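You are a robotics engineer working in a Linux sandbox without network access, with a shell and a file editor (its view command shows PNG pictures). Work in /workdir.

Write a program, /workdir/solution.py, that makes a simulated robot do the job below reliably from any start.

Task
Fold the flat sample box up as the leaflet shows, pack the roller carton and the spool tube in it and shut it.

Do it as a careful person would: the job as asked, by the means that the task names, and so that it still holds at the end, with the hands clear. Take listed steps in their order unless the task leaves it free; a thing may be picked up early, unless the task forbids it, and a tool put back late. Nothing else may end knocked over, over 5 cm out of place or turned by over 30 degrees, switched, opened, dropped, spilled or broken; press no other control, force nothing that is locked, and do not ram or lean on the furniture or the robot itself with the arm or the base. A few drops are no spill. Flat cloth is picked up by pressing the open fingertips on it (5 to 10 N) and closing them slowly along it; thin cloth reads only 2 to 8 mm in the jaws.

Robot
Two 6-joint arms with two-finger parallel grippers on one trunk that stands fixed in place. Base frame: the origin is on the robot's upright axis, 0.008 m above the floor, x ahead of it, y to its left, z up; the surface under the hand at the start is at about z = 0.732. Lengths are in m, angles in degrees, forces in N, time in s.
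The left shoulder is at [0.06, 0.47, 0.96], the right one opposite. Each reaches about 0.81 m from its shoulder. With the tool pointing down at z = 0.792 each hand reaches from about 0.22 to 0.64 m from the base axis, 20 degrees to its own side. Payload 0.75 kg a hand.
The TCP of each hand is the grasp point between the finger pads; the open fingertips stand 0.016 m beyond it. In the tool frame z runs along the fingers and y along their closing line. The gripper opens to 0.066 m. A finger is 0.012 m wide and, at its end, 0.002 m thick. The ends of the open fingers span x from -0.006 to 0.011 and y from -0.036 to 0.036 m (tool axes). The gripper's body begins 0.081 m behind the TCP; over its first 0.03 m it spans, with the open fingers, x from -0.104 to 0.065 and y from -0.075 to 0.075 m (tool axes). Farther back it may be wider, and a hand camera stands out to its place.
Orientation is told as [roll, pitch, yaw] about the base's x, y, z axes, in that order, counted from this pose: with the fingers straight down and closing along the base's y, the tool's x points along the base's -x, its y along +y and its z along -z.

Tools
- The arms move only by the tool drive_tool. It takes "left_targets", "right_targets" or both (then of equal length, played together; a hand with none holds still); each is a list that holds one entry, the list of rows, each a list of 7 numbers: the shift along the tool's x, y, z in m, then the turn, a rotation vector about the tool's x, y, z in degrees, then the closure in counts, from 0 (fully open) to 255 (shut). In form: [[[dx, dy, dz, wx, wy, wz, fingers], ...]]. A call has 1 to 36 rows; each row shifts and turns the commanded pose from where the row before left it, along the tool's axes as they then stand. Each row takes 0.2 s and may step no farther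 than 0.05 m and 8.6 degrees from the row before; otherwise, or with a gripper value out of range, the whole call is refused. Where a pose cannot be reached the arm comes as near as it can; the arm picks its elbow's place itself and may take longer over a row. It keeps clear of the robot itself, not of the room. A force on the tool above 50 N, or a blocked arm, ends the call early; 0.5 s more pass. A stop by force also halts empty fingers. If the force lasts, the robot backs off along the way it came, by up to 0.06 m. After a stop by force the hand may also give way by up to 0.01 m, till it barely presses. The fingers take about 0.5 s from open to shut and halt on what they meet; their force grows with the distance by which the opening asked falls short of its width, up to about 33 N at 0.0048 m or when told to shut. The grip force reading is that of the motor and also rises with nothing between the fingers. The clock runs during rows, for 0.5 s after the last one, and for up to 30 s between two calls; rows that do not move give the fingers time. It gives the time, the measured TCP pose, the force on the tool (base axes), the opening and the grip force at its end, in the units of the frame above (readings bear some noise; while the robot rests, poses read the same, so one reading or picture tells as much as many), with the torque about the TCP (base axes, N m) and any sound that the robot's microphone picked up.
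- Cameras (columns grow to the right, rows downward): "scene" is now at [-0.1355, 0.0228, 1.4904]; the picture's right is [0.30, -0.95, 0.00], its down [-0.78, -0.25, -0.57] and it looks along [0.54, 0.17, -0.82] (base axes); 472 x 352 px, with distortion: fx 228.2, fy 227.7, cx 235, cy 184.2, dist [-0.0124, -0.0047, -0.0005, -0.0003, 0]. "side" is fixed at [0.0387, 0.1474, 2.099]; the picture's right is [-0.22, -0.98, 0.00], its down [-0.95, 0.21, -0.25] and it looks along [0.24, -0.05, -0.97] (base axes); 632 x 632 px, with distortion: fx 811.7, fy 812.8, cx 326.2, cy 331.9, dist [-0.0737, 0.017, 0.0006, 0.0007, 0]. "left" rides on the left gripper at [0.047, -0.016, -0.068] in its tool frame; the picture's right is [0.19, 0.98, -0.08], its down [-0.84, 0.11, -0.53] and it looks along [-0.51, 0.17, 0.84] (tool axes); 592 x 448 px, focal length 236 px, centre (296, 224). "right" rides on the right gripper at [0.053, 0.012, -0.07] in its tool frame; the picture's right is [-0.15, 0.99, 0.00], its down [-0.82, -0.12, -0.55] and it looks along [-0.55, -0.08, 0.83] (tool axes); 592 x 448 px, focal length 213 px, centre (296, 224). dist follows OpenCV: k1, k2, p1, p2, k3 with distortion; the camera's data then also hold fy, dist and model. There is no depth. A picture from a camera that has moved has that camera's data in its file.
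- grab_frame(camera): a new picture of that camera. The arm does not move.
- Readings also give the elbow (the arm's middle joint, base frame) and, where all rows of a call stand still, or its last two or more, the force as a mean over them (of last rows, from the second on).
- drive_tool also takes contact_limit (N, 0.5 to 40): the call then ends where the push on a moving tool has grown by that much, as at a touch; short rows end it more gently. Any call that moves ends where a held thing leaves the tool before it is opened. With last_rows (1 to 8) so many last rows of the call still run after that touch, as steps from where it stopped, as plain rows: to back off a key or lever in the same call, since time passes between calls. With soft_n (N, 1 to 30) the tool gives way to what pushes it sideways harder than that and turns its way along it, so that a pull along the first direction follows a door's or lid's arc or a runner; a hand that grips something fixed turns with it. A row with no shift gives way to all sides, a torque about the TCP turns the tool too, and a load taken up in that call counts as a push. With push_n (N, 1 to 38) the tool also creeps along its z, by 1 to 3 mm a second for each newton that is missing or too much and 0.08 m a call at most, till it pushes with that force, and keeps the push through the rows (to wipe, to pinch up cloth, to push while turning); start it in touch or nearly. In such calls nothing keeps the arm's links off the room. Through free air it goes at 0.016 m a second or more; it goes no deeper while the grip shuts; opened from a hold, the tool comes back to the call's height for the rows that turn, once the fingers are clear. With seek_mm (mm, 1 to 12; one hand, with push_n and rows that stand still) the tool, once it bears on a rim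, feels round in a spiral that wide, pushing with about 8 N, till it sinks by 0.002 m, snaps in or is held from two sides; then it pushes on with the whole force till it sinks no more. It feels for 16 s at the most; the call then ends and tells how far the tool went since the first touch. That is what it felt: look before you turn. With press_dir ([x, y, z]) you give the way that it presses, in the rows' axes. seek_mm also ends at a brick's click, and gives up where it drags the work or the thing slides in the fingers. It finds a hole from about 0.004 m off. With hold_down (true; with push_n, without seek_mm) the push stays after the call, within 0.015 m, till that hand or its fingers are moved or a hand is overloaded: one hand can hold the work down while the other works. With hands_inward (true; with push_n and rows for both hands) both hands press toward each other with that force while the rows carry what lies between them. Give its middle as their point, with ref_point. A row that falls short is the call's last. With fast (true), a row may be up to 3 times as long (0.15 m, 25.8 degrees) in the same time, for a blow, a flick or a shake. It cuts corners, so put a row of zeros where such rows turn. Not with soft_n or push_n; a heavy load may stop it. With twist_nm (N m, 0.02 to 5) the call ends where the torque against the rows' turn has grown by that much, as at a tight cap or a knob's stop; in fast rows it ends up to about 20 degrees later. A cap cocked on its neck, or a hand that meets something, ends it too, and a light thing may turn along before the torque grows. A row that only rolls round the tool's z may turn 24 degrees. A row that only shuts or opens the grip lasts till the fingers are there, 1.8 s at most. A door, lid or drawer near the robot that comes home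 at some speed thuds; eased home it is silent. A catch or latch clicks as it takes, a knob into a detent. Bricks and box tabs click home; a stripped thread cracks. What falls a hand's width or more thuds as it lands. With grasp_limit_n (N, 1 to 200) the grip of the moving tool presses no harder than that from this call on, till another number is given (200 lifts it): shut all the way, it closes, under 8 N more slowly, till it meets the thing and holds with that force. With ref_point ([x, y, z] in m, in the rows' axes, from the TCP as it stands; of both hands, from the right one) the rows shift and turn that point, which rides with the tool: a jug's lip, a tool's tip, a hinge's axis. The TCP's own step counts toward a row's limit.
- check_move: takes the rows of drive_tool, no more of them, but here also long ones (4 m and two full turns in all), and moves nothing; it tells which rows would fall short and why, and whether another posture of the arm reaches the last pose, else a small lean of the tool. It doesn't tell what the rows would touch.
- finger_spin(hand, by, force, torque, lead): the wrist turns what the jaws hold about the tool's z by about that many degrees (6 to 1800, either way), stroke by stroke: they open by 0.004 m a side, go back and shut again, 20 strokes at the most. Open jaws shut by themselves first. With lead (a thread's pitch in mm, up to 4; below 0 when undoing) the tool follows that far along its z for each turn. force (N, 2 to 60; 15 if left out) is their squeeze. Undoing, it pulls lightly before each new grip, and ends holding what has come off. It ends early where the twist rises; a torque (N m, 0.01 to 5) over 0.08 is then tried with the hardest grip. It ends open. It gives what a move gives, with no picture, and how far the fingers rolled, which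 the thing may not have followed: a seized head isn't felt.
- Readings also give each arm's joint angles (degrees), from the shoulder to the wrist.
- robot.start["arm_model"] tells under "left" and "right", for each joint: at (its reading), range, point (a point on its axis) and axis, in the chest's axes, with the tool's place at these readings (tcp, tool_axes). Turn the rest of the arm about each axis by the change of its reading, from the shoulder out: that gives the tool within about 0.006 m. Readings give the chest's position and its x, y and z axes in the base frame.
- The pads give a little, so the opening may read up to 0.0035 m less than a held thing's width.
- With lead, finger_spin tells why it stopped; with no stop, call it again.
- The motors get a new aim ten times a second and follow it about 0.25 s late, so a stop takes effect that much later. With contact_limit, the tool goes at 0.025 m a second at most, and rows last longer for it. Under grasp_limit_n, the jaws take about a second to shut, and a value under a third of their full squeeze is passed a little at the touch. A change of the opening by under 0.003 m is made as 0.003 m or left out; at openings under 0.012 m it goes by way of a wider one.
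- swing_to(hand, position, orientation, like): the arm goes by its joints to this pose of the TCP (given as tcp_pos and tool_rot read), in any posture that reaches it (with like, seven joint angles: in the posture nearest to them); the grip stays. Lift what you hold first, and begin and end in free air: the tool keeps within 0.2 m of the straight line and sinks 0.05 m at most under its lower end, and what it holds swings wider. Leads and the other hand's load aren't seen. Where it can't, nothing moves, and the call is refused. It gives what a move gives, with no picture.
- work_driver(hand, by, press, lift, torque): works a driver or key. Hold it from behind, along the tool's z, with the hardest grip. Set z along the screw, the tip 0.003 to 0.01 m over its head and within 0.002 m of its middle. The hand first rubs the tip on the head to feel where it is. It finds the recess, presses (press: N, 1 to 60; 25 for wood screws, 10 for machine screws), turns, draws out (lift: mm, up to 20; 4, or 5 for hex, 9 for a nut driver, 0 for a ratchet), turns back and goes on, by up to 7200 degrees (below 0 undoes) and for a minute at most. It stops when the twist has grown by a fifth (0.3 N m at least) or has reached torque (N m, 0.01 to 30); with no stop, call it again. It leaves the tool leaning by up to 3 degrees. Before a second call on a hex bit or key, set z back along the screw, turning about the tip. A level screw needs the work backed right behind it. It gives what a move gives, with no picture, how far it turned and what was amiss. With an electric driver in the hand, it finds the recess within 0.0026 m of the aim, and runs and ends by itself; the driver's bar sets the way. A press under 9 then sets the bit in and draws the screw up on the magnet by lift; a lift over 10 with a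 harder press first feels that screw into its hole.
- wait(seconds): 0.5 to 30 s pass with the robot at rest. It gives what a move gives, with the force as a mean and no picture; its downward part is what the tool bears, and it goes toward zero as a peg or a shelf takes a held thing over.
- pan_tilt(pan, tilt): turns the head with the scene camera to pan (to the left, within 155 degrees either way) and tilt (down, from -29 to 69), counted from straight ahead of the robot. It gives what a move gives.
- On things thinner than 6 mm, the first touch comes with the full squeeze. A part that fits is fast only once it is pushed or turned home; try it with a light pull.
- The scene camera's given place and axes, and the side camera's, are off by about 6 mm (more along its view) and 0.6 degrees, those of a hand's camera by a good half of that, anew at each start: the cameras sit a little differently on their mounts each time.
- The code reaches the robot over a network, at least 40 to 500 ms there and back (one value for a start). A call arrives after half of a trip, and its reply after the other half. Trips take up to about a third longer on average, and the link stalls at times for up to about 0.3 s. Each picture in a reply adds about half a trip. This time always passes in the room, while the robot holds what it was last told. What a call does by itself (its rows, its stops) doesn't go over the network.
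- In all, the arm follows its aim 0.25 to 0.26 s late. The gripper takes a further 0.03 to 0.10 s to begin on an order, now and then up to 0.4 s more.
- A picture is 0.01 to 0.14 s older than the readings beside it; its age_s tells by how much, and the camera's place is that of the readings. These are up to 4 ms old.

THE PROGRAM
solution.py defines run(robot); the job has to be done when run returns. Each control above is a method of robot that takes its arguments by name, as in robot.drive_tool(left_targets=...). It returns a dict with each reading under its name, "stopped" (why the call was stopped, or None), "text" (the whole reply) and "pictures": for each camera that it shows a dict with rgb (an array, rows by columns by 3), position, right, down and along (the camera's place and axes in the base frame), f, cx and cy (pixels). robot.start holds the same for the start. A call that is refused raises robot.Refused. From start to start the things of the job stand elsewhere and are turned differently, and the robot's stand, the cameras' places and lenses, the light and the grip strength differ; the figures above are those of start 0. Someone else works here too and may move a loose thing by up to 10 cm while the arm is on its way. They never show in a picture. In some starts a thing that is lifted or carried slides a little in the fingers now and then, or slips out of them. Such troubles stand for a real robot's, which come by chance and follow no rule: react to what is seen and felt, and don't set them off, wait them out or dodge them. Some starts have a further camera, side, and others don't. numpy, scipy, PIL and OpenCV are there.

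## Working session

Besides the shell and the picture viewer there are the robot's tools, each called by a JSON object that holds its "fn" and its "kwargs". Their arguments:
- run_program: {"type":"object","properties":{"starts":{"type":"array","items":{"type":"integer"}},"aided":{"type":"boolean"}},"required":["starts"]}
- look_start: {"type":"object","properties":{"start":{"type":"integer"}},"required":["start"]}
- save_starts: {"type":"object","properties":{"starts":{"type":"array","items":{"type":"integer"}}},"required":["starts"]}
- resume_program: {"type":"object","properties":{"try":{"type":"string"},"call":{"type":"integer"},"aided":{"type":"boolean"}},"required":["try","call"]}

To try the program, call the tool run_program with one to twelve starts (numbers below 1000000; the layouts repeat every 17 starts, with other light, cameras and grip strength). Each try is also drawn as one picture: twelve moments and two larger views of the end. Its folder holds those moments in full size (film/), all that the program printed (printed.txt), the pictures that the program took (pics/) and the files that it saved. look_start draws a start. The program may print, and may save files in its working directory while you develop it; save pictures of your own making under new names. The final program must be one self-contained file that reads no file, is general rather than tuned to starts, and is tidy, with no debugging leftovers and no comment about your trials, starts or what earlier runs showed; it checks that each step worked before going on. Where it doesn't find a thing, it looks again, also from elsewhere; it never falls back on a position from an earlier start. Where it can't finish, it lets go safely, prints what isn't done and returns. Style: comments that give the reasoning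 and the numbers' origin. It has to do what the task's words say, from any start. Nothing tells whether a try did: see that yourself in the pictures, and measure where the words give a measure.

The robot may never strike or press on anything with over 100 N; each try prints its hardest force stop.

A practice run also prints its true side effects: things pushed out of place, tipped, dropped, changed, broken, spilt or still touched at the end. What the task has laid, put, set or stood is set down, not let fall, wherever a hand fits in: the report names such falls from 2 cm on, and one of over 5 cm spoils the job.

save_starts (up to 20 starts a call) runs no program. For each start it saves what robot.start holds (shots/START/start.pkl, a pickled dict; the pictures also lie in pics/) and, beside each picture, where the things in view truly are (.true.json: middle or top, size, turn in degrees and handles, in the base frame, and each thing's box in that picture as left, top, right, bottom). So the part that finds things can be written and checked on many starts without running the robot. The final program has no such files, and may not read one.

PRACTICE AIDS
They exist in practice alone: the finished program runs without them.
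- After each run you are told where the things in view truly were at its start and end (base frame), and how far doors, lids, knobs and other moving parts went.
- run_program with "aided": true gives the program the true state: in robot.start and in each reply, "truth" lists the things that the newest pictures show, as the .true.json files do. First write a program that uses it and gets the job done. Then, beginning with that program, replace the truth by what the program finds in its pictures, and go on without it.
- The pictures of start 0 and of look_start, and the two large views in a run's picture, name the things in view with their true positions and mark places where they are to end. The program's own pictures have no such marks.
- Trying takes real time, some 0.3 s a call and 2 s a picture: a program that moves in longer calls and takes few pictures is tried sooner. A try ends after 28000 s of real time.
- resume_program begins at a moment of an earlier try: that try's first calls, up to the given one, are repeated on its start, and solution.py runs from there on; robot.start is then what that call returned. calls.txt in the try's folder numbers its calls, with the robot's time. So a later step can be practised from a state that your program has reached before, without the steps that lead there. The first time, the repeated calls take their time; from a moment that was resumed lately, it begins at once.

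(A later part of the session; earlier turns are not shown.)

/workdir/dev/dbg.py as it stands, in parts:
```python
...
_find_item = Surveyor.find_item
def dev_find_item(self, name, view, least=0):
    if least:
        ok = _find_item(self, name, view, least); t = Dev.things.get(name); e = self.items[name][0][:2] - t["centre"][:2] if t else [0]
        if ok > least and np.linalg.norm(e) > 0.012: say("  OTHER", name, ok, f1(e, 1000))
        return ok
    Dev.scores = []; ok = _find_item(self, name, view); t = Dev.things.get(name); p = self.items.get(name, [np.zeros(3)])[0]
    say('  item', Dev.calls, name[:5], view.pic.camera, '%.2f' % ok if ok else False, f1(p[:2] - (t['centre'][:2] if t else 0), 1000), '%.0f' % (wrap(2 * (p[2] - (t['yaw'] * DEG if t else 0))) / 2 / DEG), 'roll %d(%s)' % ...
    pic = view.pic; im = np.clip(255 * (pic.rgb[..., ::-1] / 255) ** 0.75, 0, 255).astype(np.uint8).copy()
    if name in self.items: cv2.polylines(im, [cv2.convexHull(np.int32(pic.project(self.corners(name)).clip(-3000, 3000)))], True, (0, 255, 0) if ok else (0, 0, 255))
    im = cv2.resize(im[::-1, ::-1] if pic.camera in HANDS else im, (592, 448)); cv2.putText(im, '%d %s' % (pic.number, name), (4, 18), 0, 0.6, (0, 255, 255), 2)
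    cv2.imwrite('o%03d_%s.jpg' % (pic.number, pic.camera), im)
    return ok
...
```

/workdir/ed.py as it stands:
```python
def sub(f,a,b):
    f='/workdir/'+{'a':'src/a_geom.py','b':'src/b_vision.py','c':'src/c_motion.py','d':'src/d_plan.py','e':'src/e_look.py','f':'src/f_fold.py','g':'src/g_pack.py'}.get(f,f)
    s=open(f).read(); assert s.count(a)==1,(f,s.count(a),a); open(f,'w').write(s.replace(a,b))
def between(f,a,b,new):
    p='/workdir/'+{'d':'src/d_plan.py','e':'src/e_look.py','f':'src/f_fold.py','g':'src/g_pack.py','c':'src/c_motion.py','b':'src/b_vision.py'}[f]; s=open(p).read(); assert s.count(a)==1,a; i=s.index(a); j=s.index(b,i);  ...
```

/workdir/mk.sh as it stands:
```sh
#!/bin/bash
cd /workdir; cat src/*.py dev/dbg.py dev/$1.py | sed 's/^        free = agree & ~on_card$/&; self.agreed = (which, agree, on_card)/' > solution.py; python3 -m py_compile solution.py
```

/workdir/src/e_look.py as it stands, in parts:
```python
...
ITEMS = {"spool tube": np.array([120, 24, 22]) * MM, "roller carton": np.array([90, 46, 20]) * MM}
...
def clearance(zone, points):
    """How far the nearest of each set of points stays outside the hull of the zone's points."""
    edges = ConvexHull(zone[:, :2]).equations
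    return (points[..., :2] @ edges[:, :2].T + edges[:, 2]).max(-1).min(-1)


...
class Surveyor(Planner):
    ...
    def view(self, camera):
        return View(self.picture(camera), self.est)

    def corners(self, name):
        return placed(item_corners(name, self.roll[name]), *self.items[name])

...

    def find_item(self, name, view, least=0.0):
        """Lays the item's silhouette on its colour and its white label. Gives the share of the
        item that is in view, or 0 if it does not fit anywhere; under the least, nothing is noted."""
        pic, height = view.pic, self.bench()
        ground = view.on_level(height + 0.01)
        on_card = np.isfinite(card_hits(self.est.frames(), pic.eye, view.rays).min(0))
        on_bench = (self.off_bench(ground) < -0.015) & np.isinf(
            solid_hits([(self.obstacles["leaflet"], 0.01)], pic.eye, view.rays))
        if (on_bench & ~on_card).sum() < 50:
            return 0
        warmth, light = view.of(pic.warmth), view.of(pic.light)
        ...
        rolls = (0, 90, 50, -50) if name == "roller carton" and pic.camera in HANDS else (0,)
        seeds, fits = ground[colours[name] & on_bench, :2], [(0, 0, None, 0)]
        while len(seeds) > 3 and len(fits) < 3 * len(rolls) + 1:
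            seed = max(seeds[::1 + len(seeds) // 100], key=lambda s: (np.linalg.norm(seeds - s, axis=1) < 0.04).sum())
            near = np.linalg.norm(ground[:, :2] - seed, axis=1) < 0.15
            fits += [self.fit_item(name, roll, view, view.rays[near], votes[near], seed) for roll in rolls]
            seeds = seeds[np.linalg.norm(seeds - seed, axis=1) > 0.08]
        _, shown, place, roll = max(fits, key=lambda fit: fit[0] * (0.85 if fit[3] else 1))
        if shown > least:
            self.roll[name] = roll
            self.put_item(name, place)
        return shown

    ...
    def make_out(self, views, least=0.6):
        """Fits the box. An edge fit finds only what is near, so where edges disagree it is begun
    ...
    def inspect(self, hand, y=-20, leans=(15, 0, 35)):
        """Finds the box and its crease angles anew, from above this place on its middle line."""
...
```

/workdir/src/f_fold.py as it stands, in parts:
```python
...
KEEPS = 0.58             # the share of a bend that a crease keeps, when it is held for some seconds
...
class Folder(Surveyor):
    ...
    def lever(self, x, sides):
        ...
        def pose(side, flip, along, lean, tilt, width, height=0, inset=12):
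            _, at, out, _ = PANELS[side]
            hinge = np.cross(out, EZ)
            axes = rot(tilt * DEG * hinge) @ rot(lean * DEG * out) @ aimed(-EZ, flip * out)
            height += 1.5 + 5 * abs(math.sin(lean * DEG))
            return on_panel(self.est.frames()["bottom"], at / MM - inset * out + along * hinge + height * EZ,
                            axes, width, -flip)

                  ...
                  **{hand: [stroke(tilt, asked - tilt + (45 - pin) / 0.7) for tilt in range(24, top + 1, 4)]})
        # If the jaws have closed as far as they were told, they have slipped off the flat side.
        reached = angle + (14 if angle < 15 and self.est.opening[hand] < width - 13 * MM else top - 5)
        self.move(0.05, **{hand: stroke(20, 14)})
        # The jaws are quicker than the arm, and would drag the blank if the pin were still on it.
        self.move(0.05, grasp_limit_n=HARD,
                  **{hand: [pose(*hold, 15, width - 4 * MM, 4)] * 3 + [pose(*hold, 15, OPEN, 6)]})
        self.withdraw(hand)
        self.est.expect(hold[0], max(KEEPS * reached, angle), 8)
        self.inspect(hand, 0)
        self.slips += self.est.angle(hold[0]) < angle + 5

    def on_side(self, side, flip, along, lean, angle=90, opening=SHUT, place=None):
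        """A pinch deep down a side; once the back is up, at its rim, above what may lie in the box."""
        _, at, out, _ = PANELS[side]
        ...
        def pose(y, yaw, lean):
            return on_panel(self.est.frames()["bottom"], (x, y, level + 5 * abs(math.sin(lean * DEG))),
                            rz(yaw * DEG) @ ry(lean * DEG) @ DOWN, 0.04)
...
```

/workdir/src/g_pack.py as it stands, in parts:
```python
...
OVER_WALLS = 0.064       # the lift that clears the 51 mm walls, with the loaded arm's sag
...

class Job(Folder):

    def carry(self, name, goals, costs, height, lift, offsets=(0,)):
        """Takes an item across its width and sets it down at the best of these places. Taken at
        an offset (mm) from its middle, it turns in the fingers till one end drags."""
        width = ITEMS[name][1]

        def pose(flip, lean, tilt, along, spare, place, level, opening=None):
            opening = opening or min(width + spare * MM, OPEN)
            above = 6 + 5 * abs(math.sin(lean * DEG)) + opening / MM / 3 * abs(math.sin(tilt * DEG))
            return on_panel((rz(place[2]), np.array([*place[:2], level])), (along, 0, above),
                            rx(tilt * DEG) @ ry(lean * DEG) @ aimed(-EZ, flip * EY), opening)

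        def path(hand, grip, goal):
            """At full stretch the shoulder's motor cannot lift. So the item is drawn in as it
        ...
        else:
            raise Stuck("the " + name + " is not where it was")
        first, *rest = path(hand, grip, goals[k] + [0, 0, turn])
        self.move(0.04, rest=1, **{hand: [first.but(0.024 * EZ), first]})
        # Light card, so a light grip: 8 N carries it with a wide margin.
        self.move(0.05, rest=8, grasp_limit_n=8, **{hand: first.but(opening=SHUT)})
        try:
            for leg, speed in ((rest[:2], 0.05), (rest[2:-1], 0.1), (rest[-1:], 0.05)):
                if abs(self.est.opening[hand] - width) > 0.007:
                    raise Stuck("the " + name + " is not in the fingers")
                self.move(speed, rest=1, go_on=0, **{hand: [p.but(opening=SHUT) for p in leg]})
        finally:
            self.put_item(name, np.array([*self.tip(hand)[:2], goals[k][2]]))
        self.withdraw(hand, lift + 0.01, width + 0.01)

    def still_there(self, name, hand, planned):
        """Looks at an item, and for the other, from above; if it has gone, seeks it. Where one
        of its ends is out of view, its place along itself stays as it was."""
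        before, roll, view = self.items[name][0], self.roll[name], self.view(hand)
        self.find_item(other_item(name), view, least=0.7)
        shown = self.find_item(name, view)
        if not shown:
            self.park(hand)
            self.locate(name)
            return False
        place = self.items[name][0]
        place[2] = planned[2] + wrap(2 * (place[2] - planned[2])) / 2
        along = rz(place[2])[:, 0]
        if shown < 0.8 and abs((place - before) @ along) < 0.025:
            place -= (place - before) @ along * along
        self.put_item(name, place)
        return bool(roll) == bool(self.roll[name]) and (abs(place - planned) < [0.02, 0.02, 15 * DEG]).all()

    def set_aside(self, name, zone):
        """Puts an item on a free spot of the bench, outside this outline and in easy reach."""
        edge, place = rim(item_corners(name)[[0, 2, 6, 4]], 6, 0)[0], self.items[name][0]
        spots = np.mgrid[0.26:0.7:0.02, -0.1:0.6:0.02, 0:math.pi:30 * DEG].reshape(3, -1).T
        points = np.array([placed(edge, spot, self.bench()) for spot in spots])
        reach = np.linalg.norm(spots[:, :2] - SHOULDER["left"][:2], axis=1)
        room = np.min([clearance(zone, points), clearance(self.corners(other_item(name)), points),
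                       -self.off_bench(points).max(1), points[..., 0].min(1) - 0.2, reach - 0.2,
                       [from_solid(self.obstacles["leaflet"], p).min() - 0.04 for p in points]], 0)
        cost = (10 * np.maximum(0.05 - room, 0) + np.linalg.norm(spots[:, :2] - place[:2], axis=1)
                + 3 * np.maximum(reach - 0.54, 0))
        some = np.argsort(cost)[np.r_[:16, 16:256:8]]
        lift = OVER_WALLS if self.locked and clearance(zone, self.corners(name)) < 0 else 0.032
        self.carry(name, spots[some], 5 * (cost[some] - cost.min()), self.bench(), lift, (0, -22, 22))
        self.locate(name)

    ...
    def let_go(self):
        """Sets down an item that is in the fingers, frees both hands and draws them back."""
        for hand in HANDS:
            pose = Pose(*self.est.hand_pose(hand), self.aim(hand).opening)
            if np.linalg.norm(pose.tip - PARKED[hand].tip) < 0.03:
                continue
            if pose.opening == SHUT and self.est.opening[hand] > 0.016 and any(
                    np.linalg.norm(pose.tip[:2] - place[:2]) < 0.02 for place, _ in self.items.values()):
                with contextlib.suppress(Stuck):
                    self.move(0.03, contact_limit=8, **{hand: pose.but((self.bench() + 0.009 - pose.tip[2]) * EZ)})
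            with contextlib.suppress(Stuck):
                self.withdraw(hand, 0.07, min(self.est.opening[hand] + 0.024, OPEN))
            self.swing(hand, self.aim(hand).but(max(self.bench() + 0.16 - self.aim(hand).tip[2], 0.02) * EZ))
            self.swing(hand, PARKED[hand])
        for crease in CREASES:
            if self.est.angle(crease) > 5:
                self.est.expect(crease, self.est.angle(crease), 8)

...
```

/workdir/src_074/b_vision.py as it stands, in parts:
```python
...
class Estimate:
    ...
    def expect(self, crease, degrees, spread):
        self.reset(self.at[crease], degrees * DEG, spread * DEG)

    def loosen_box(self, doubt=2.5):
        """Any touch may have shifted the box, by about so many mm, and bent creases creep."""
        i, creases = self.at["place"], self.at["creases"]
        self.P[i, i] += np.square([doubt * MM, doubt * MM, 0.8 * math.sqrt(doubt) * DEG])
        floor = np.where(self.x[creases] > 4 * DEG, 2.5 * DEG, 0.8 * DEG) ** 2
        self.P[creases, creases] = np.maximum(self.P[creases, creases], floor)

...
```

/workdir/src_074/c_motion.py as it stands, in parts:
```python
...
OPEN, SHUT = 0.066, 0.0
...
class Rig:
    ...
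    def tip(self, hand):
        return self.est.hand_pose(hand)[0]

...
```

```bash
cd /workdir && cat > e1.py <<'EOF'
from ed import *
sub('f','''        self.est.expect(hold[0], max(KEEPS * reached, angle), 8)
        self.inspect(hand, 0)
''','''        self.est.expect(hold[0], max(KEEPS * reached, angle), 8)
        # From the robot, the far side has the same outline at 10 as at 45 degrees; from here it has not.
        self.est.loosen_box(6)
        self.make_out([self.view("scene"), self.view(hand)])
        self.inspect(hand, 0)
''')
sub('e','''    def find_item(self, name, view, least=0.0):
        """Lays the item's silhouette on its colour and its white label. Gives the share of the
        item that is in view, or 0 if it does not fit anywhere; under the least, nothing is noted."""''',
'''    def find_item(self, name, view, in_passing=False):
        """Lays the item's silhouette on its colour and its white label. Gives the share of the
        item that is in view, or 0 if it does not fit anywhere. Seen in passing, it counts only
        if it is well in view and near where it was, as things on the floor have its colours too."""''')
sub('e','''        if shown > least:
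''','''        if shown and (not in_passing or shown > 0.7 and np.linalg.norm((place - self.items[name][0])[:2]) < 0.13):
''')
sub('g','view, least=0.7)','view, in_passing=True)')
sub('g','lift = OVER_WALLS if self.locked and clearance(zone, self.corners(name)) < 0 else 0.032','lift = OVER_WALLS if self.locked else 0.032')
sub('g','''            if pose.opening == SHUT and self.est.opening[hand] > 0.016 and any(
                    np.linalg.norm(pose.tip[:2] - place[:2]) < 0.02 for place, _ in self.items.values()):''',
'''            if pose.opening == SHUT and any(self.grips(hand, name) and np.linalg.norm(pose.tip[:2] - place[:2]) < 0.02
                                            for name, (place, _) in self.items.items()):''')
sub('g','''                if abs(self.est.opening[hand] - width) > 0.007:''','''                if not self.grips(hand, name):''')
sub('g','''class Job(Folder):

''','''class Job(Folder):
    """Packs the folded box and shuts it, and runs the steps in their order."""

    def grips(self, hand, name):
        return abs(self.est.opening[hand] - ITEMS[name][1]) < 0.007

''')
sub('dev/dbg.py','''def dev_find_item(self, name, view, least=0):
    if least:
        ok = _find_item(self, name, view, least);''','''def dev_find_item(self, name, view, in_passing=0):
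    least = 0.7
    if in_passing:
        ok = _find_item(self, name, view, True);''')
EOF
python3 e1.py; printf 'Dev.allowed = 4; Dev.until = 4\n' > dev/sides.py; ./mk.sh sides
```

```text
(no output)
```

{"fn": "resume_program", "kwargs": {"try": "075_start74", "call": 60, "aided": true}}

```text
start 74: the program ran to its end; ended at 575 s after 153 calls; force stops 0; side effects: none; picture: runs/076_start74/film.png
truly, at the start (base frame, m): flat sample box middle [0.322, -0.118, 0.741], turned 164.0 degrees; roller carton middle [0.449, 0.192, 0.749], turned -133.0 degrees; flat sample box inside top [0.322, -0.119, 0.742], turned 164.0 degrees; spool tube middle [0.319, 0.207, 0.75], turned 37.0 degrees; flat sample box back wall middle [0.294, -0.212, 0.741], turned to -0.0 degrees (shut 90.0, open 0.0); flat sample box left side middle [0.428, -0.149, 0.741], turned to 0.0 degrees (shut 90.0, open 0.0); flat sample box inner wall middle [0.365, 0.029, 0.741], turned to 0.0 degrees (shut 90.0, open 0.0); flat sample box front wall middle [0.35, -0.023, 0.741], turned to -0.0 degrees (shut 90.0, open 0.0); flat sample box right side middle [0.216, -0.087, 0.741], turned to 0.0 degrees (shut 90.0, open 0.0); flat sample box left back ear middle [0.401, -0.243, 0.741], turned to 0.0 degrees (shut 90.0, open 0.0); flat sample box wall top middle [0.358, 0.003, 0.741], turned to -0.0 degrees (shut 90.0, open 0.0); flat sample box right front ear middle [0.244, 0.009, 0.741], turned to -0.0 degrees (shut 90.0, open 0.0); flat sample box left front ear middle [0.456, -0.053, 0.741], turned to -0.0 degrees (shut 90.0, open 0.0); flat sample box right back ear middle [0.189, -0.18, 0.741], turned to 0.0 degrees (shut 90.0, open 0.0); flat sample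 box lid middle [0.268, -0.301, 0.741], turned to 0.0 degrees (shut 90.0, open 0.0); flat sample box left lid wing middle [0.363, -0.332, 0.741], turned to 0.0 degrees (shut 90.0, open 0.0)
truly, at the end (base frame, m): flat sample box middle [0.367, -0.001, 0.741], turned -179.0 degrees; roller carton middle [0.536, 0.28, 0.749], turned 119.0 degrees; flat sample box inside top [0.367, -0.003, 0.742], turned -179.0 degrees; spool tube middle [0.337, 0.302, 0.75], turned 0.0 degrees; flat sample box right lid wing middle [0.268, -0.196, 0.741], turned to 0.0 degrees (shut 90.0, open 0.0); flat sample box lid flap middle [0.369, -0.281, 0.741], turned to 0.0 degrees (shut 90.0, open 0.0); flat sample box right back ear middle [0.275, -0.1, 0.764], turned to 0.1 degrees (shut 90.0, open 0.0); flat sample box lid middle [0.369, -0.193, 0.741], turned to -0.0 degrees (shut 90.0, open 0.0); flat sample box back wall middle [0.368, -0.1, 0.741], turned to 0.0 degrees (shut 90.0, open 0.0); flat sample box right side middle [0.274, -0.002, 0.764], turned to 75.4 degrees (shut 90.0, open 0.0); flat sample box left lid wing middle [0.469, -0.195, 0.741], turned to 0.0 degrees (shut 90.0, open 0.0); flat sample box left back ear middle [0.46, -0.098, 0.764], turned to 0.0 degrees (shut 90.0, open 0.0); flat sample box inner wall middle [0.365, 0.151, 0.741], turned to 0.0 degrees (shut 90.0, open 0.0); flat sample box wall top middle [0.366, 0.124, 0.741], turned to -0.0 degrees (shut 90.0, open 0.0); flat sample box right front ear middle [0.273, 0.098, 0.764], turned to 0.3 degrees (shut 90.0, open 0.0); flat sample box front wall middle [0.366, 0.097, 0.741], turned to 0.0 degrees (shut 90.0, open 0.0)
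truly, parts that move: flat sample box back wall turns from 90 (shut) to 0 (open) degrees: -0 at the start, -0 to -0 on the way, 0 at the end; flat sample box left side turns from 90 (shut) to 0 (open) degrees: 0 at the start, 0 to 128.6 on the way, 75.1 at the end; flat sample box inner wall turns from 90 (shut) to 0 (open) degrees: 0 at the start, 0 to 0 on the way, 0 at the end; flat sample box front wall turns from 90 (shut) to 0 (open) degrees: -0 at the start, -0 to 0.2 on the way, 0 at the end; flat sample box right side turns from 90 (shut) to 0 (open) degrees: 0 at the start, 0 to 128.5 on the way, 75.4 at the end; flat sample box left back ear turns from 90 (shut) to 0 (open) degrees: 0 at the start, 0 to 0 on the way, 0 at the end; flat sample box wall top turns from 90 (shut) to 0 (open) degrees: -0 at the start, -0 to -0 on the way, -0 at the end; flat sample box right front ear turns from 90 (shut) to 0 (open) degrees: -0 at the start, -0 to 0.3 on the way, 0.3 at the end
DONE
```

```bash
cd /workdir && d=$(ls -d runs/* | tail -1); grep -E "^   fit|plan|MISH|CHECK|EXC" $d/out.txt | sed -n '16,200p' | cut -c1-120
```

```text
   fit left 0.92 [-0.7 -1.3 3.7] -0.3 
  plan lever up a side right 40 side+ -1 0 0 |  0s
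   fit right 0.90 [-0.8 -1.0 3.7] -0.4 
   fit scene 0.89 [0.2 -1.3 3.7] 0.6 
   fit right 0.95 [-0.1 -1.1 3.7] 0.5 
   fit right 0.78 [-0.5 -1.2 3.6] 0.5 
   fit scene 0.90 [-0.4 -1.2 3.6] 0.5 
  plan lever up a side right 40 side+ -1 0 0 |  0s
   fit right 0.92 [-0.8 -1.2 3.6] 0.4 
   fit scene 0.88 [-0.2 -1.4 3.7] 0.3 side+=25(37)
   fit right 0.97 [-0.9 -1.0 3.6] 0.2 
   fit right 0.77 [-0.9 -1.7 3.5] 0.3 
   fit scene 0.89 [-0.8 -1.3 3.5] 0.3 
  plan take a side right 1 side+ 1 -20 -10 |  0s
   fit right 0.97 [-0.5 -1.6 3.4] 0.2 
   fit right 0.80 [-0.5 -1.6 3.2] -0.4 
   fit scene 0.93 [-1.5 -1.4 2.9] -0.4 
CHECKPOINT 3 076_start74 140 t344
   fit scene 0.92 [-1.7 -1.2 2.7] -0.4 
   fit right 0.92 [-1.6 -1.2 2.7] -0.4 
   fit scene 0.92 [-1.8 -1.1 2.6] -0.4 
   fit right 0.83 [-1.9 -1.1 2.6] -0.4 
   fit scene 0.92 [-2.1 -0.9 2.4] -0.4 
   fit left 0.95 [-1.7 -1.1 2.4] -0.5 
   fit scene 0.94 [-1.8 -1.0 2.2] -0.5 
   fit left 0.96 [-1.7 -1.0 2.2] -0.5 
  plan lever up a side left 40 side- -1 50 0 | deck=15 0s
   fit left 0.85 [-1.7 -1.4 2.3] -0.5 
   fit scene 0.98 [-1.5 0.2 2.3] 0.3 
   fit left 0.91 [-1.5 0.1 2.2] 0.2 
   fit scene 0.98 [-1.2 0.1 2.2] 0.3 
   fit left 0.91 [-1.4 0.0 2.2] 0.2 
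   fit scene 0.99 [-1.4 0.2 2.2] 0.2 
   fit left 0.91 [-1.5 0.1 2.2] 0.2 
   fit scene 0.47 [-2.3 -0.0 2.2] 0.0 back=40(0)
   fit left 0.59 [-1.9 -0.2 2.2] 0.1 back=39(0)
   fit left 0.88 [-2.0 -0.2 2.3] 0.3 
   fit scene 0.95 [-1.7 0.3 2.3] 0.3 
  plan lever up a side left 40 side- -1 25 10 |  0s
   fit left 0.95 [-0.9 -0.1 2.3] 0.0 
   fit scene 0.98 [-3.0 0.3 2.2] 0.3 
   fit left 0.96 [-2.7 0.1 2.1] 0.2 
   fit left 0.90 [-3.1 0.1 2.0] 0.4 
   fit scene 0.95 [-3.1 0.1 1.9] 0.4 
  plan take a side left 1 side- -1 20 -20 | deck=5 1s
   fit left 0.97 [-3.2 0.4 1.7] 0.2 
   fit left 0.90 [-3.1 -0.6 1.7] -0.4 
   fit scene 0.94 [-2.7 -0.2 1.8] -0.4 
CHECKPOINT 4 076_start74 207 t506
```

```bash
cd /workdir && ./mk.sh full && cp -r src src_076
```

```text
(no output)
```

{"fn": "run_program", "kwargs": {"starts": [73,84,85,86,87,88,89,90,91,92,93,94], "aided": true}}

```text
start 73: the program ran to its end; ended at 1569 s after 579 calls; force stops 0; side effects: none; picture: runs/077_start73/film.png
truly, at the start (base frame, m): flat sample box middle [0.332, -0.153, 0.734], turned 119.0 degrees; roller carton middle [0.582, 0.022, 0.743], turned 58.0 degrees; flat sample box inside top [0.331, -0.154, 0.736], turned 119.0 degrees; spool tube middle [0.365, 0.123, 0.744], turned -128.0 degrees; leaflet middle [0.507, -0.358, 0.866], turned -133.0 degrees; flat sample box left side middle [0.385, -0.25, 0.734], turned to 0.0 degrees (shut 90.0, open 0.0); flat sample box left front ear middle [0.473, -0.202, 0.734], turned to -0.0 degrees (shut 90.0, open 0.0); flat sample box left back ear middle [0.3, -0.297, 0.734], turned to 0.0 degrees (shut 90.0, open 0.0); flat sample box right front ear middle [0.366, -0.008, 0.734], turned to -0.0 degrees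 (shut 90.0, open 0.0); flat sample box front wall middle [0.418, -0.105, 0.734], turned to -0.0 degrees (shut 90.0, open 0.0); flat sample box wall top middle [0.442, -0.092, 0.734], turned to -0.0 degrees (shut 90.0, open 0.0); flat sample box right side middle [0.279, -0.056, 0.734], turned to 0.0 degrees (shut 90.0, open 0.0); flat sample box inner wall middle [0.466, -0.079, 0.734], turned to 0.0 degrees (shut 90.0, open 0.0); flat sample box left lid wing middle [0.21, -0.334, 0.734], turned to 0.0 degrees (shut 90.0, open 0.0); flat sample box back wall middle [0.246, -0.2, 0.734], turned to -0.0 degrees (shut 90.0, open 0.0); flat sample box right back ear middle [0.193, -0.103, 0.734], turned to 0.0 degrees (shut 90.0, open 0.0)
truly, at the end (base frame, m): flat sample box middle [0.363, 0.011, 0.734], turned 163.0 degrees; roller carton middle [0.352, -0.017, 0.746], turned -17.0 degrees; spool tube middle [0.369, 0.037, 0.747], turned -17.0 degrees; leaflet middle [0.507, -0.359, 0.866], turned -133.0 degrees; flat sample box right back ear middle [0.284, -0.039, 0.759], turned to 89.7 degrees (shut 90.0, open 0.0); flat sample box back wall middle [0.341, -0.06, 0.759], turned to 90.1 degrees (shut 90.0, open 0.0); flat sample box left back ear middle [0.398, -0.074, 0.758], turned to 89.6 degrees (shut 90.0, open 0.0); flat sample box lid middle [0.361, 0.006, 0.781], turned to 91.1 degrees (shut 90.0, open 0.0); flat sample box right lid wing middle [0.283, 0.034, 0.763], turned to 87.7 degrees (shut 90.0, open 0.0); flat sample box right side middle [0.28, 0.037, 0.759], turned to 89.4 degrees (shut 90.0, open 0.0); flat sample box right front ear middle [0.329, 0.096, 0.759], turned to 89.6 degrees (shut 90.0, open 0.0); flat sample box left lid wing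 middle [0.441, -0.016, 0.763], turned to 88.0 degrees (shut 90.0, open 0.0); flat sample box left side middle [0.445, -0.014, 0.759], turned to 91.2 degrees (shut 90.0, open 0.0); flat sample box wall top middle [0.384, 0.079, 0.782], turned to 90.9 degrees (shut 90.0, open 0.0)
truly, parts that move: flat sample box left side turns from 90 (shut) to 0 (open) degrees: 0 at the start, 0 to 129.7 on the way, 91.2 at the end; flat sample box left front ear turns from 90 (shut) to 0 (open) degrees: -0 at the start, -0.4 to 143.6 on the way, 89.6 at the end; flat sample box left back ear turns from 90 (shut) to 0 (open) degrees: 0 at the start, -0.8 to 145 on the way, 89.6 at the end; flat sample box right front ear turns from 90 (shut) to 0 (open) degrees: -0 at the start, -0.3 to 144.7 on the way, 89.6 at the end; flat sample box front wall turns from 90 (shut) to 0 (open) degrees: -0 at the start, -0 to 91.4 on the way, 89.4 at the end; flat sample box wall top turns from 90 (shut) to 0 (open) degrees: -0 at the start, -0.1 to 97.6 on the way, 90.9 at the end; flat sample box right side turns from 90 (shut) to 0 (open) degrees: 0 at the start, 0 to 125.2 on the way, 89.4 at the end; flat sample box inner wall turns from 90 (shut) to 0 (open) degrees: 0 at the start, 0 to 112 on the way, 88.3 at the end
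DONE

start 84: the program ran to its end; ended at 1333 s after 473 calls; force stops 0; side effects: none; picture: runs/077_start84/film.png
truly, at the start (base frame, m): flat sample box middle [0.368, -0.003, 0.751], turned -162.0 degrees; roller carton middle [0.425, 0.213, 0.76], turned 137.0 degrees; flat sample box inside top [0.368, -0.005, 0.753], turned -162.0 degrees; spool tube middle [0.297, 0.218, 0.761], turned -178.0 degrees; flat sample box right side middle [0.262, -0.038, 0.751], turned to 0.0 degrees (shut 90.0, open 0.0); flat sample box right back ear middle [0.292, -0.13, 0.751], turned to 0.0 degrees (shut 90.0, open 0.0); flat sample box right front ear middle [0.232, 0.058, 0.751], turned to -0.0 degrees (shut 90.0, open 0.0); flat sample box back wall middle [0.398, -0.097, 0.751], turned to -0.0 degrees (shut 90.0, open 0.0); flat sample box inner wall middle [0.321, 0.142, 0.751], turned to 0.0 degrees (shut 90.0, open 0.0); flat sample box front wall middle [0.337, 0.09, 0.751], turned to -0.0 degrees (shut 90.0, open 0.0); flat sample box left front ear middle [0.442, 0.126, 0.751], turned to -0.0 degrees (shut 90.0, open 0.0); flat sample box wall top middle [0.329, 0.116, 0.751], turned to -0.0 degrees (shut 90.0, open 0.0); flat sample box right lid wing middle [0.332, -0.219, 0.751], turned to 0.0 degrees (shut 90.0, open 0.0); flat sample box lid middle [0.426, -0.185, 0.751], turned to 0.0 degrees (shut 90.0, open 0.0); flat sample box left side middle [0.473, 0.031, 0.751], turned to 0.0 degrees (shut 90.0, open 0.0); flat sample box left back ear middle [0.503, -0.062, 0.751], turned to 0.0 degrees (shut 90.0, open 0.0)
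truly, at the end (base frame, m): flat sample box middle [0.36, 0.008, 0.751], turned 165.0 degrees; roller carton middle [0.351, -0.023, 0.763], turned 165.0 degrees; flat sample box inside top [0.36, 0.006, 0.753], turned 165.0 degrees; spool tube middle [0.37, 0.032, 0.764], turned 165.0 degrees; flat sample box right back ear middle [0.284, -0.045, 0.776], turned to 89.5 degrees (shut 90.0, open 0.0); flat sample box back wall middle [0.34, -0.064, 0.776], turned to 89.4 degrees (shut 90.0, open 0.0); flat sample box left back ear middle [0.399, -0.076, 0.776], turned to 89.5 degrees (shut 90.0, open 0.0); flat sample box lid middle [0.359, 0.003, 0.799], turned to 91.0 degrees (shut 90.0, open 0.0); flat sample box right lid wing middle [0.28, 0.027, 0.781], turned to 87.7 degrees (shut 90.0, open 0.0); flat sample box right side middle [0.276, 0.031, 0.776], turned to 89.2 degrees (shut 90.0, open 0.0); flat sample box left lid wing middle [0.439, -0.017, 0.781], turned to 87.8 degrees (shut 90.0, open 0.0); flat sample box left side middle [0.444, -0.015, 0.776], turned to 89.7 degrees (shut 90.0, open 0.0); flat sample box right front ear middle [0.324, 0.092, 0.776], turned to 89.6 degrees (shut 90.0, open 0.0); flat sample box wall top middle [0.379, 0.076, 0.8], turned to 89.5 degrees (shut 90.0, open 0.0)
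truly, parts that move: flat sample box right side turns from 90 (shut) to 0 (open) degrees: 0 at the start, 0 to 127 on the way, 89.2 at the end; flat sample box right back ear turns from 90 (shut) to 0 (open) degrees: 0 at the start, 0 to 145 on the way, 89.5 at the end; flat sample box right front ear turns from 90 (shut) to 0 (open) degrees: -0 at the start, -0 to 144.9 on the way, 89.6 at the end; flat sample box back wall turns from 90 (shut) to 0 (open) degrees: -0 at the start, -1.5 to 90.6 on the way, 89.4 at the end; flat sample box inner wall turns from 90 (shut) to 0 (open) degrees: 0 at the start, 0 to 110.8 on the way, 89.7 at the end; flat sample box front wall turns from 90 (shut) to 0 (open) degrees: -0 at the start, -0.8 to 91.3 on the way, 89.4 at the end; flat sample box left front ear turns from 90 (shut) to 0 (open) degrees: -0 at the start, -0.4 to 144.6 on the way, 89.6 at the end; flat sample box wall top turns from 90 (shut) to 0 (open) degrees: -0 at the start, -0.1 to 97.7 on the way, 89.5 at the end
DONE

start 85: the program ran to its end; ended at 1484 s after 527 calls; force stops 0; side effects: none; picture: runs/077_start85/film.png
truly, at the start (base frame, m): flat sample box middle [0.333, 0.059, 0.734], turned 159.0 degrees; roller carton middle [0.438, 0.299, 0.742], turned -99.0 degrees; flat sample box inside top [0.332, 0.057, 0.735], turned 159.0 degrees; spool tube middle [0.359, 0.321, 0.743], turned -82.0 degrees; flat sample box back wall middle [0.298, -0.033, 0.734], turned to -0.0 degrees (shut 90.0, open 0.0); flat sample box right side middle [0.229, 0.098, 0.734], turned to 0.0 degrees (shut 90.0, open 0.0); flat sample box lid middle [0.265, -0.12, 0.734], turned to 0.0 degrees (shut 90.0, open 0.0); flat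 sample box inner wall middle [0.387, 0.201, 0.734], turned to 0.0 degrees (shut 90.0, open 0.0); flat sample box left back ear middle [0.402, -0.072, 0.734], turned to 0.0 degrees (shut 90.0, open 0.0); flat sample box right front ear middle [0.265, 0.191, 0.734], turned to -0.0 degrees (shut 90.0, open 0.0); flat sample box left side middle [0.436, 0.019, 0.734], turned to 0.0 degrees (shut 90.0, open 0.0); flat sample box right lid wing middle [0.17, -0.088, 0.734], turned to 0.0 degrees (shut 90.0, open 0.0); flat sample box wall top middle [0.377, 0.176, 0.734], turned to -0.0 degrees (shut 90.0, open 0.0); flat sample box front wall middle [0.367, 0.151, 0.734], turned to -0.0 degrees (shut 90.0, open 0.0); flat sample box left lid wing middle [0.358, -0.159, 0.734], turned to 0.0 degrees (shut 90.0, open 0.0); flat sample box left front ear middle [0.471, 0.113, 0.734], turned to -0.0 degrees (shut 90.0, open 0.0)
truly, at the end (base frame, m): flat sample box middle [0.355, 0.012, 0.734], turned 163.0 degrees; roller carton middle [0.346, -0.019, 0.745], turned 163.0 degrees; flat sample box inside top [0.354, 0.01, 0.735], turned 163.0 degrees; spool tube middle [0.363, 0.035, 0.746], turned 163.0 degrees; flat sample box back wall middle [0.333, -0.06, 0.758], turned to 87.3 degrees (shut 90.0, open 0.0); flat sample box left back ear middle [0.391, -0.073, 0.758], turned to 89.4 degrees (shut 90.0, open 0.0); flat sample box lid middle [0.352, 0.005, 0.781], turned to 92.9 degrees (shut 90.0, open 0.0); flat sample box right lid wing middle [0.274, 0.032, 0.763], turned to 87.8 degrees (shut 90.0, open 0.0); flat sample box right side middle [0.272, 0.038, 0.758], turned to 89.6 degrees (shut 90.0, open 0.0); flat sample box left lid wing middle [0.432, -0.016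, 0.763], turned to 87.8 degrees (shut 90.0, open 0.0); flat sample box right front ear middle [0.321, 0.097, 0.758], turned to 89.6 degrees (shut 90.0, open 0.0); flat sample box left side middle [0.437, -0.013, 0.758], turned to 89.9 degrees (shut 90.0, open 0.0); flat sample box wall top middle [0.375, 0.08, 0.782], turned to 90.0 degrees (shut 90.0, open 0.0)
truly, parts that move: flat sample box back wall turns from 90 (shut) to 0 (open) degrees: -0 at the start, -1.6 to 90.5 on the way, 87.3 at the end; flat sample box right side turns from 90 (shut) to 0 (open) degrees: 0 at the start, 0 to 128.8 on the way, 89.6 at the end; flat sample box lid turns from 90 (shut) to 0 (open) degrees: 0 at the start, -2.3 to 92.9 on the way, 92.9 at the end; flat sample box inner wall turns from 90 (shut) to 0 (open) degrees: 0 at the start, 0 to 113.9 on the way, 89.2 at the end; flat sample box left back ear turns from 90 (shut) to 0 (open) degrees: 0 at the start, 0 to 143.9 on the way, 89.4 at the end; flat sample box right front ear turns from 90 (shut) to 0 (open) degrees: -0 at the start, -0.3 to 144.6 on the way, 89.6 at the end; flat sample box left side turns from 90 (shut) to 0 (open) degrees: 0 at the start, 0 to 128.3 on the way, 89.9 at the end; flat sample box right lid wing turns from 90 (shut) to 0 (open) degrees: 0 at the start, -0.3 to 123.4 on the way, 87.8 at the end
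DONE

start 86: the program ran to its end; ended at 1382 s after 556 calls; force stops 0; side effects: none; picture: runs/077_start86/film.png
truly, at the start (base frame, m): flat sample box middle [0.312, -0.116, 0.746], turned 158.0 degrees; roller carton middle [0.377, 0.145, 0.754], turned 40.0 degrees; flat sample box inside top [0.311, -0.117, 0.747], turned 158.0 degrees; spool tube middle [0.547, 0.207, 0.755], turned 34.0 degrees; flat sample box front wall middle [0.348, -0.024, 0.746], turned to -0.0 degrees (shut 90.0, open 0.0); flat sample box left side middle [0.415, -0.156, 0.746], turned to 0.0 degrees (shut 90.0, open 0.0); flat sample box wall top middle [0.358, 0.001, 0.746], turned to -0.0 degrees (shut 90.0, open 0.0); flat sample box left front ear middle [0.452, -0.063, 0.746], turned to -0.0 degrees (shut 90.0, open 0.0); flat sample box back wall middle [0.276, -0.207, 0.746], turned to -0.0 degrees (shut 90.0, open 0.0); flat sample box right side middle [0.209, -0.075, 0.746], turned to 0.0 degrees (shut 90.0, open 0.0); flat sample box inner wall middle [0.368, 0.026, 0.746], turned to 0.0 degrees (shut 90.0, open 0.0); flat sample box right front ear middle [0.246, 0.018, 0.746], turned to -0.0 degrees (shut 90.0, open 0.0); flat sample box left back ear middle [0.379, -0.247, 0.746], turned to 0.0 degrees (shut 90.0, open 0.0); flat sample box right back ear middle [0.173, -0.166, 0.746], turned to 0.0 degrees (shut 90.0, open 0.0); flat sample box lid middle [0.242, -0.293, 0.746], turned to 0.0 degrees (shut 90.0, open 0.0); flat sample box left lid wing middle [0.334, -0.333, 0.746], turned to 0.0 degrees (shut 90.0, open 0.0)
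truly, at the end (base frame, m): flat sample box middle [0.369, 0.006, 0.746], turned 166.0 degrees; roller carton middle [0.361, -0.024, 0.757], turned 166.0 degrees; flat sample box inside top [0.369, 0.004, 0.747], turned 166.0 degrees; spool tube middle [0.378, 0.031, 0.758], turned 166.0 degrees; flat sample box right back ear middle [0.294, -0.049, 0.77], turned to 89.8 degrees (shut 90.0, open 0.0); flat sample box back wall middle [0.352, -0.066, 0.77], turned to 90.3 degrees (shut 90.0, open 0.0); flat sample box left back ear middle [0.411, -0.077, 0.77], turned to 89.8 degrees (shut 90.0, open 0.0); flat sample box lid middle [0.368, 0.001, 0.794], turned to 89.9 degrees (shut 90.0, open 0.0); flat sample box right lid wing middle [0.288, 0.024, 0.776], turned to 87.7 degrees (shut 90.0, open 0.0); flat sample box right side middle [0.285, 0.027, 0.77], turned to 89.2 degrees (shut 90.0, open 0.0); flat sample box right front ear middle [0.33, 0.088, 0.77], turned to 89.6 degrees (shut 90.0, open 0.0); flat sample box left lid wing middle [0.449, -0.016, 0.776], turned to 87.7 degrees (shut 90.0, open 0.0); flat sample box left side middle [0.454, -0.015, 0.77], turned to 89.2 degrees (shut 90.0, open 0.0); flat sample box wall top middle [0.386, 0.075, 0.794], turned to 90.5 degrees (shut 90.0, open 0.0)
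truly, parts that move: flat sample box front wall turns from 90 (shut) to 0 (open) degrees: -0 at the start, -1.5 to 91.3 on the way, 89.4 at the end; flat sample box left side turns from 90 (shut) to 0 (open) degrees: 0 at the start, 0 to 117.6 on the way, 89.2 at the end; flat sample box wall top turns from 90 (shut) to 0 (open) degrees: -0 at the start, -0.1 to 97.2 on the way, 90.5 at the end; flat sample box left front ear turns from 90 (shut) to 0 (open) degrees: -0 at the start, -0.8 to 145.5 on the way, 89.6 at the end; flat sample box back wall turns from 90 (shut) to 0 (open) degrees: -0 at the start, -1.3 to 90.6 on the way, 90.3 at the end; flat sample box right side turns from 90 (shut) to 0 (open) degrees: 0 at the start, 0 to 121.6 on the way, 89.2 at the end; flat sample box inner wall turns from 90 (shut) to 0 (open) degrees: 0 at the start, 0 to 110.5 on the way, 88.7 at the end; flat sample box right front ear turns from 90 (shut) to 0 (open) degrees: -0 at the start, -0 to 144.3 on the way, 89.6 at the end
DONE

start 87: the program ran to its end; ended at 1431 s after 575 calls; force stops 1, the hardest at 54 N; side effects: none; picture: runs/077_start87/film.png
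truly, at the start (base frame, m): flat sample box middle [0.258, -0.182, 0.736], turned 142.0 degrees; roller carton middle [0.405, 0.094, 0.744], turned -62.0 degrees; flat sample box inside top [0.257, -0.184, 0.737], turned 142.0 degrees; spool tube middle [0.468, -0.046, 0.745], turned -165.0 degrees; leaflet middle [0.506, -0.477, 0.867], turned -134.0 degrees; flat sample box left side middle [0.345, -0.251, 0.736], turned to 0.0 degrees (shut 90.0, open 0.0); flat sample box left back ear middle [0.284, -0.327, 0.736], turned to 0.0 degrees (shut 90.0, open 0.0); flat sample box right front ear middle [0.233, -0.035, 0.736], turned to -0.0 degrees (shut 90.0, open 0.0); flat sample box left front ear middle [0.407, -0.172, 0.736], turned to -0.0 degrees (shut 90.0, open 0.0); flat sample box inner wall middle [0.352, -0.062, 0.736], turned to 0.0 degrees (shut 90.0, open 0.0); flat sample box wall top middle [0.336, -0.084, 0.736], turned to -0.0 degrees (shut 90.0, open 0.0); flat sample box front wall middle [0.319, -0.105, 0.736], turned to -0.0 degrees (shut 90.0, open 0.0); flat sample box right side middle [0.171, -0.114, 0.736], turned to 0.0 degrees (shut 90.0, open 0.0); flat sample box left lid wing middle [0.217, -0.397, 0.736], turned to 0.0 degrees (shut 90.0, open 0.0); flat sample box back wall middle [0.197, -0.26, 0.736], turned to -0.0 degrees (shut 90.0, open 0.0); flat sample box lid middle [0.14, -0.333, 0.736], turned to 0.0 degrees (shut 90.0, open 0.0)
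truly, at the end (base frame, m): flat sample box middle [0.363, 0.01, 0.736], turned 163.0 degrees; roller carton middle [0.349, -0.024, 0.747], turned -16.0 degrees; flat sample box inside top [0.362, 0.008, 0.737], turned 163.0 degrees; spool tube middle [0.368, 0.033, 0.748], turned 163.0 degrees; flat sample box back wall middle [0.341, -0.062, 0.76], turned to 87.5 degrees (shut 90.0, open 0.0); flat sample box left back ear middle [0.399, -0.075, 0.76], turned to 89.4 degrees (shut 90.0, open 0.0); leaflet middle [0.506, -0.477, 0.867], turned -134.0 degrees; flat sample box lid middle [0.361, 0.003, 0.783], turned to 93.2 degrees (shut 90.0, open 0.0); flat sample box right lid wing middle [0.282, 0.03, 0.764], turned to 87.7 degrees (shut 90.0, open 0.0); flat sample box right side middle [0.28, 0.035, 0.76], turned to 89.3 degrees (shut 90.0, open 0.0); flat sample box left lid wing middle [0.441, -0.018, 0.764], turned to 87.8 degrees (shut 90.0, open 0.0); flat sample box right front ear middle [0.328, 0.094, 0.76], turned to 89.6 degrees (shut 90.0, open 0.0); flat sample box left side middle [0.446, -0.015, 0.76], turned to 90.0 degrees (shut 90.0, open 0.0)
truly, parts that move: flat sample box left side turns from 90 (shut) to 0 (open) degrees: 0 at the start, 0 to 131.1 on the way, 90 at the end; flat sample box left back ear turns from 90 (shut) to 0 (open) degrees: 0 at the start, 0 to 144.2 on the way, 89.4 at the end; flat sample box right front ear turns from 90 (shut) to 0 (open) degrees: -0 at the start, -0 to 145.1 on the way, 89.6 at the end; flat sample box left front ear turns from 90 (shut) to 0 (open) degrees: -0 at the start, -0 to 144.3 on the way, 89.6 at the end; flat sample box inner wall turns from 90 (shut) to 0 (open) degrees: 0 at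 the start, 0 to 109 on the way, 89.1 at the end; flat sample box wall top turns from 90 (shut) to 0 (open) degrees: -0 at the start, -0.2 to 97.6 on the way, 90.5 at the end; flat sample box front wall turns from 90 (shut) to 0 (open) degrees: -0 at the start, -1.4 to 91.1 on the way, 89.4 at the end; flat sample box right side turns from 90 (shut) to 0 (open) degrees: 0 at the start, 0 to 126.1 on the way, 89.3 at the end
DONE

start 88: the program ran to its end; ended at 1236 s after 486 calls; force stops 0; side effects: none; picture: runs/077_start88/film.png
truly, at the start (base frame, m): flat sample box middle [0.3, -0.12, 0.751], turned -163.0 degrees; roller carton middle [0.47, 0.259, 0.76], turned -135.0 degrees; flat sample box inside top [0.301, -0.121, 0.753], turned -163.0 degrees; spool tube middle [0.257, 0.238, 0.761], turned 149.0 degrees; flat sample box left side middle [0.406, -0.088, 0.751], turned to 0.0 degrees (shut 90.0, open 0.0); flat sample box front wall middle [0.272, -0.025, 0.751], turned to -0.0 degrees (shut 90.0, open 0.0); flat sample box left front ear middle [0.378, 0.008, 0.751], turned to -0.0 degrees (shut 90.0, open 0.0); flat sample box wall top middle [0.264, 0.001, 0.751], turned to -0.0 degrees (shut 90.0, open 0.0); flat sample box back wall middle [0.328, -0.214, 0.751], turned to -0.0 degrees (shut 90.0, open 0.0); flat sample box left back ear middle [0.434, -0.182, 0.751], turned to 0.0 degrees (shut 90.0, open 0.0); flat sample box inner wall middle [0.257, 0.027, 0.751], turned to 0.0 degrees (shut 90.0, open 0.0); flat sample box right side middle [0.194, -0.151, 0.751], turned to 0.0 degrees (shut 90.0, open 0.0); flat sample box right back ear middle [0.222, -0.245, 0.751], turned to 0.0 degrees (shut 90.0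, open 0.0); flat sample box lid middle [0.355, -0.303, 0.751], turned to 0.0 degrees (shut 90.0, open 0.0); flat sample box left lid wing middle [0.451, -0.277, 0.751], turned to 0.0 degrees (shut 90.0, open 0.0); flat sample box right lid wing middle [0.259, -0.334, 0.751], turned to 0.0 degrees (shut 90.0, open 0.0)
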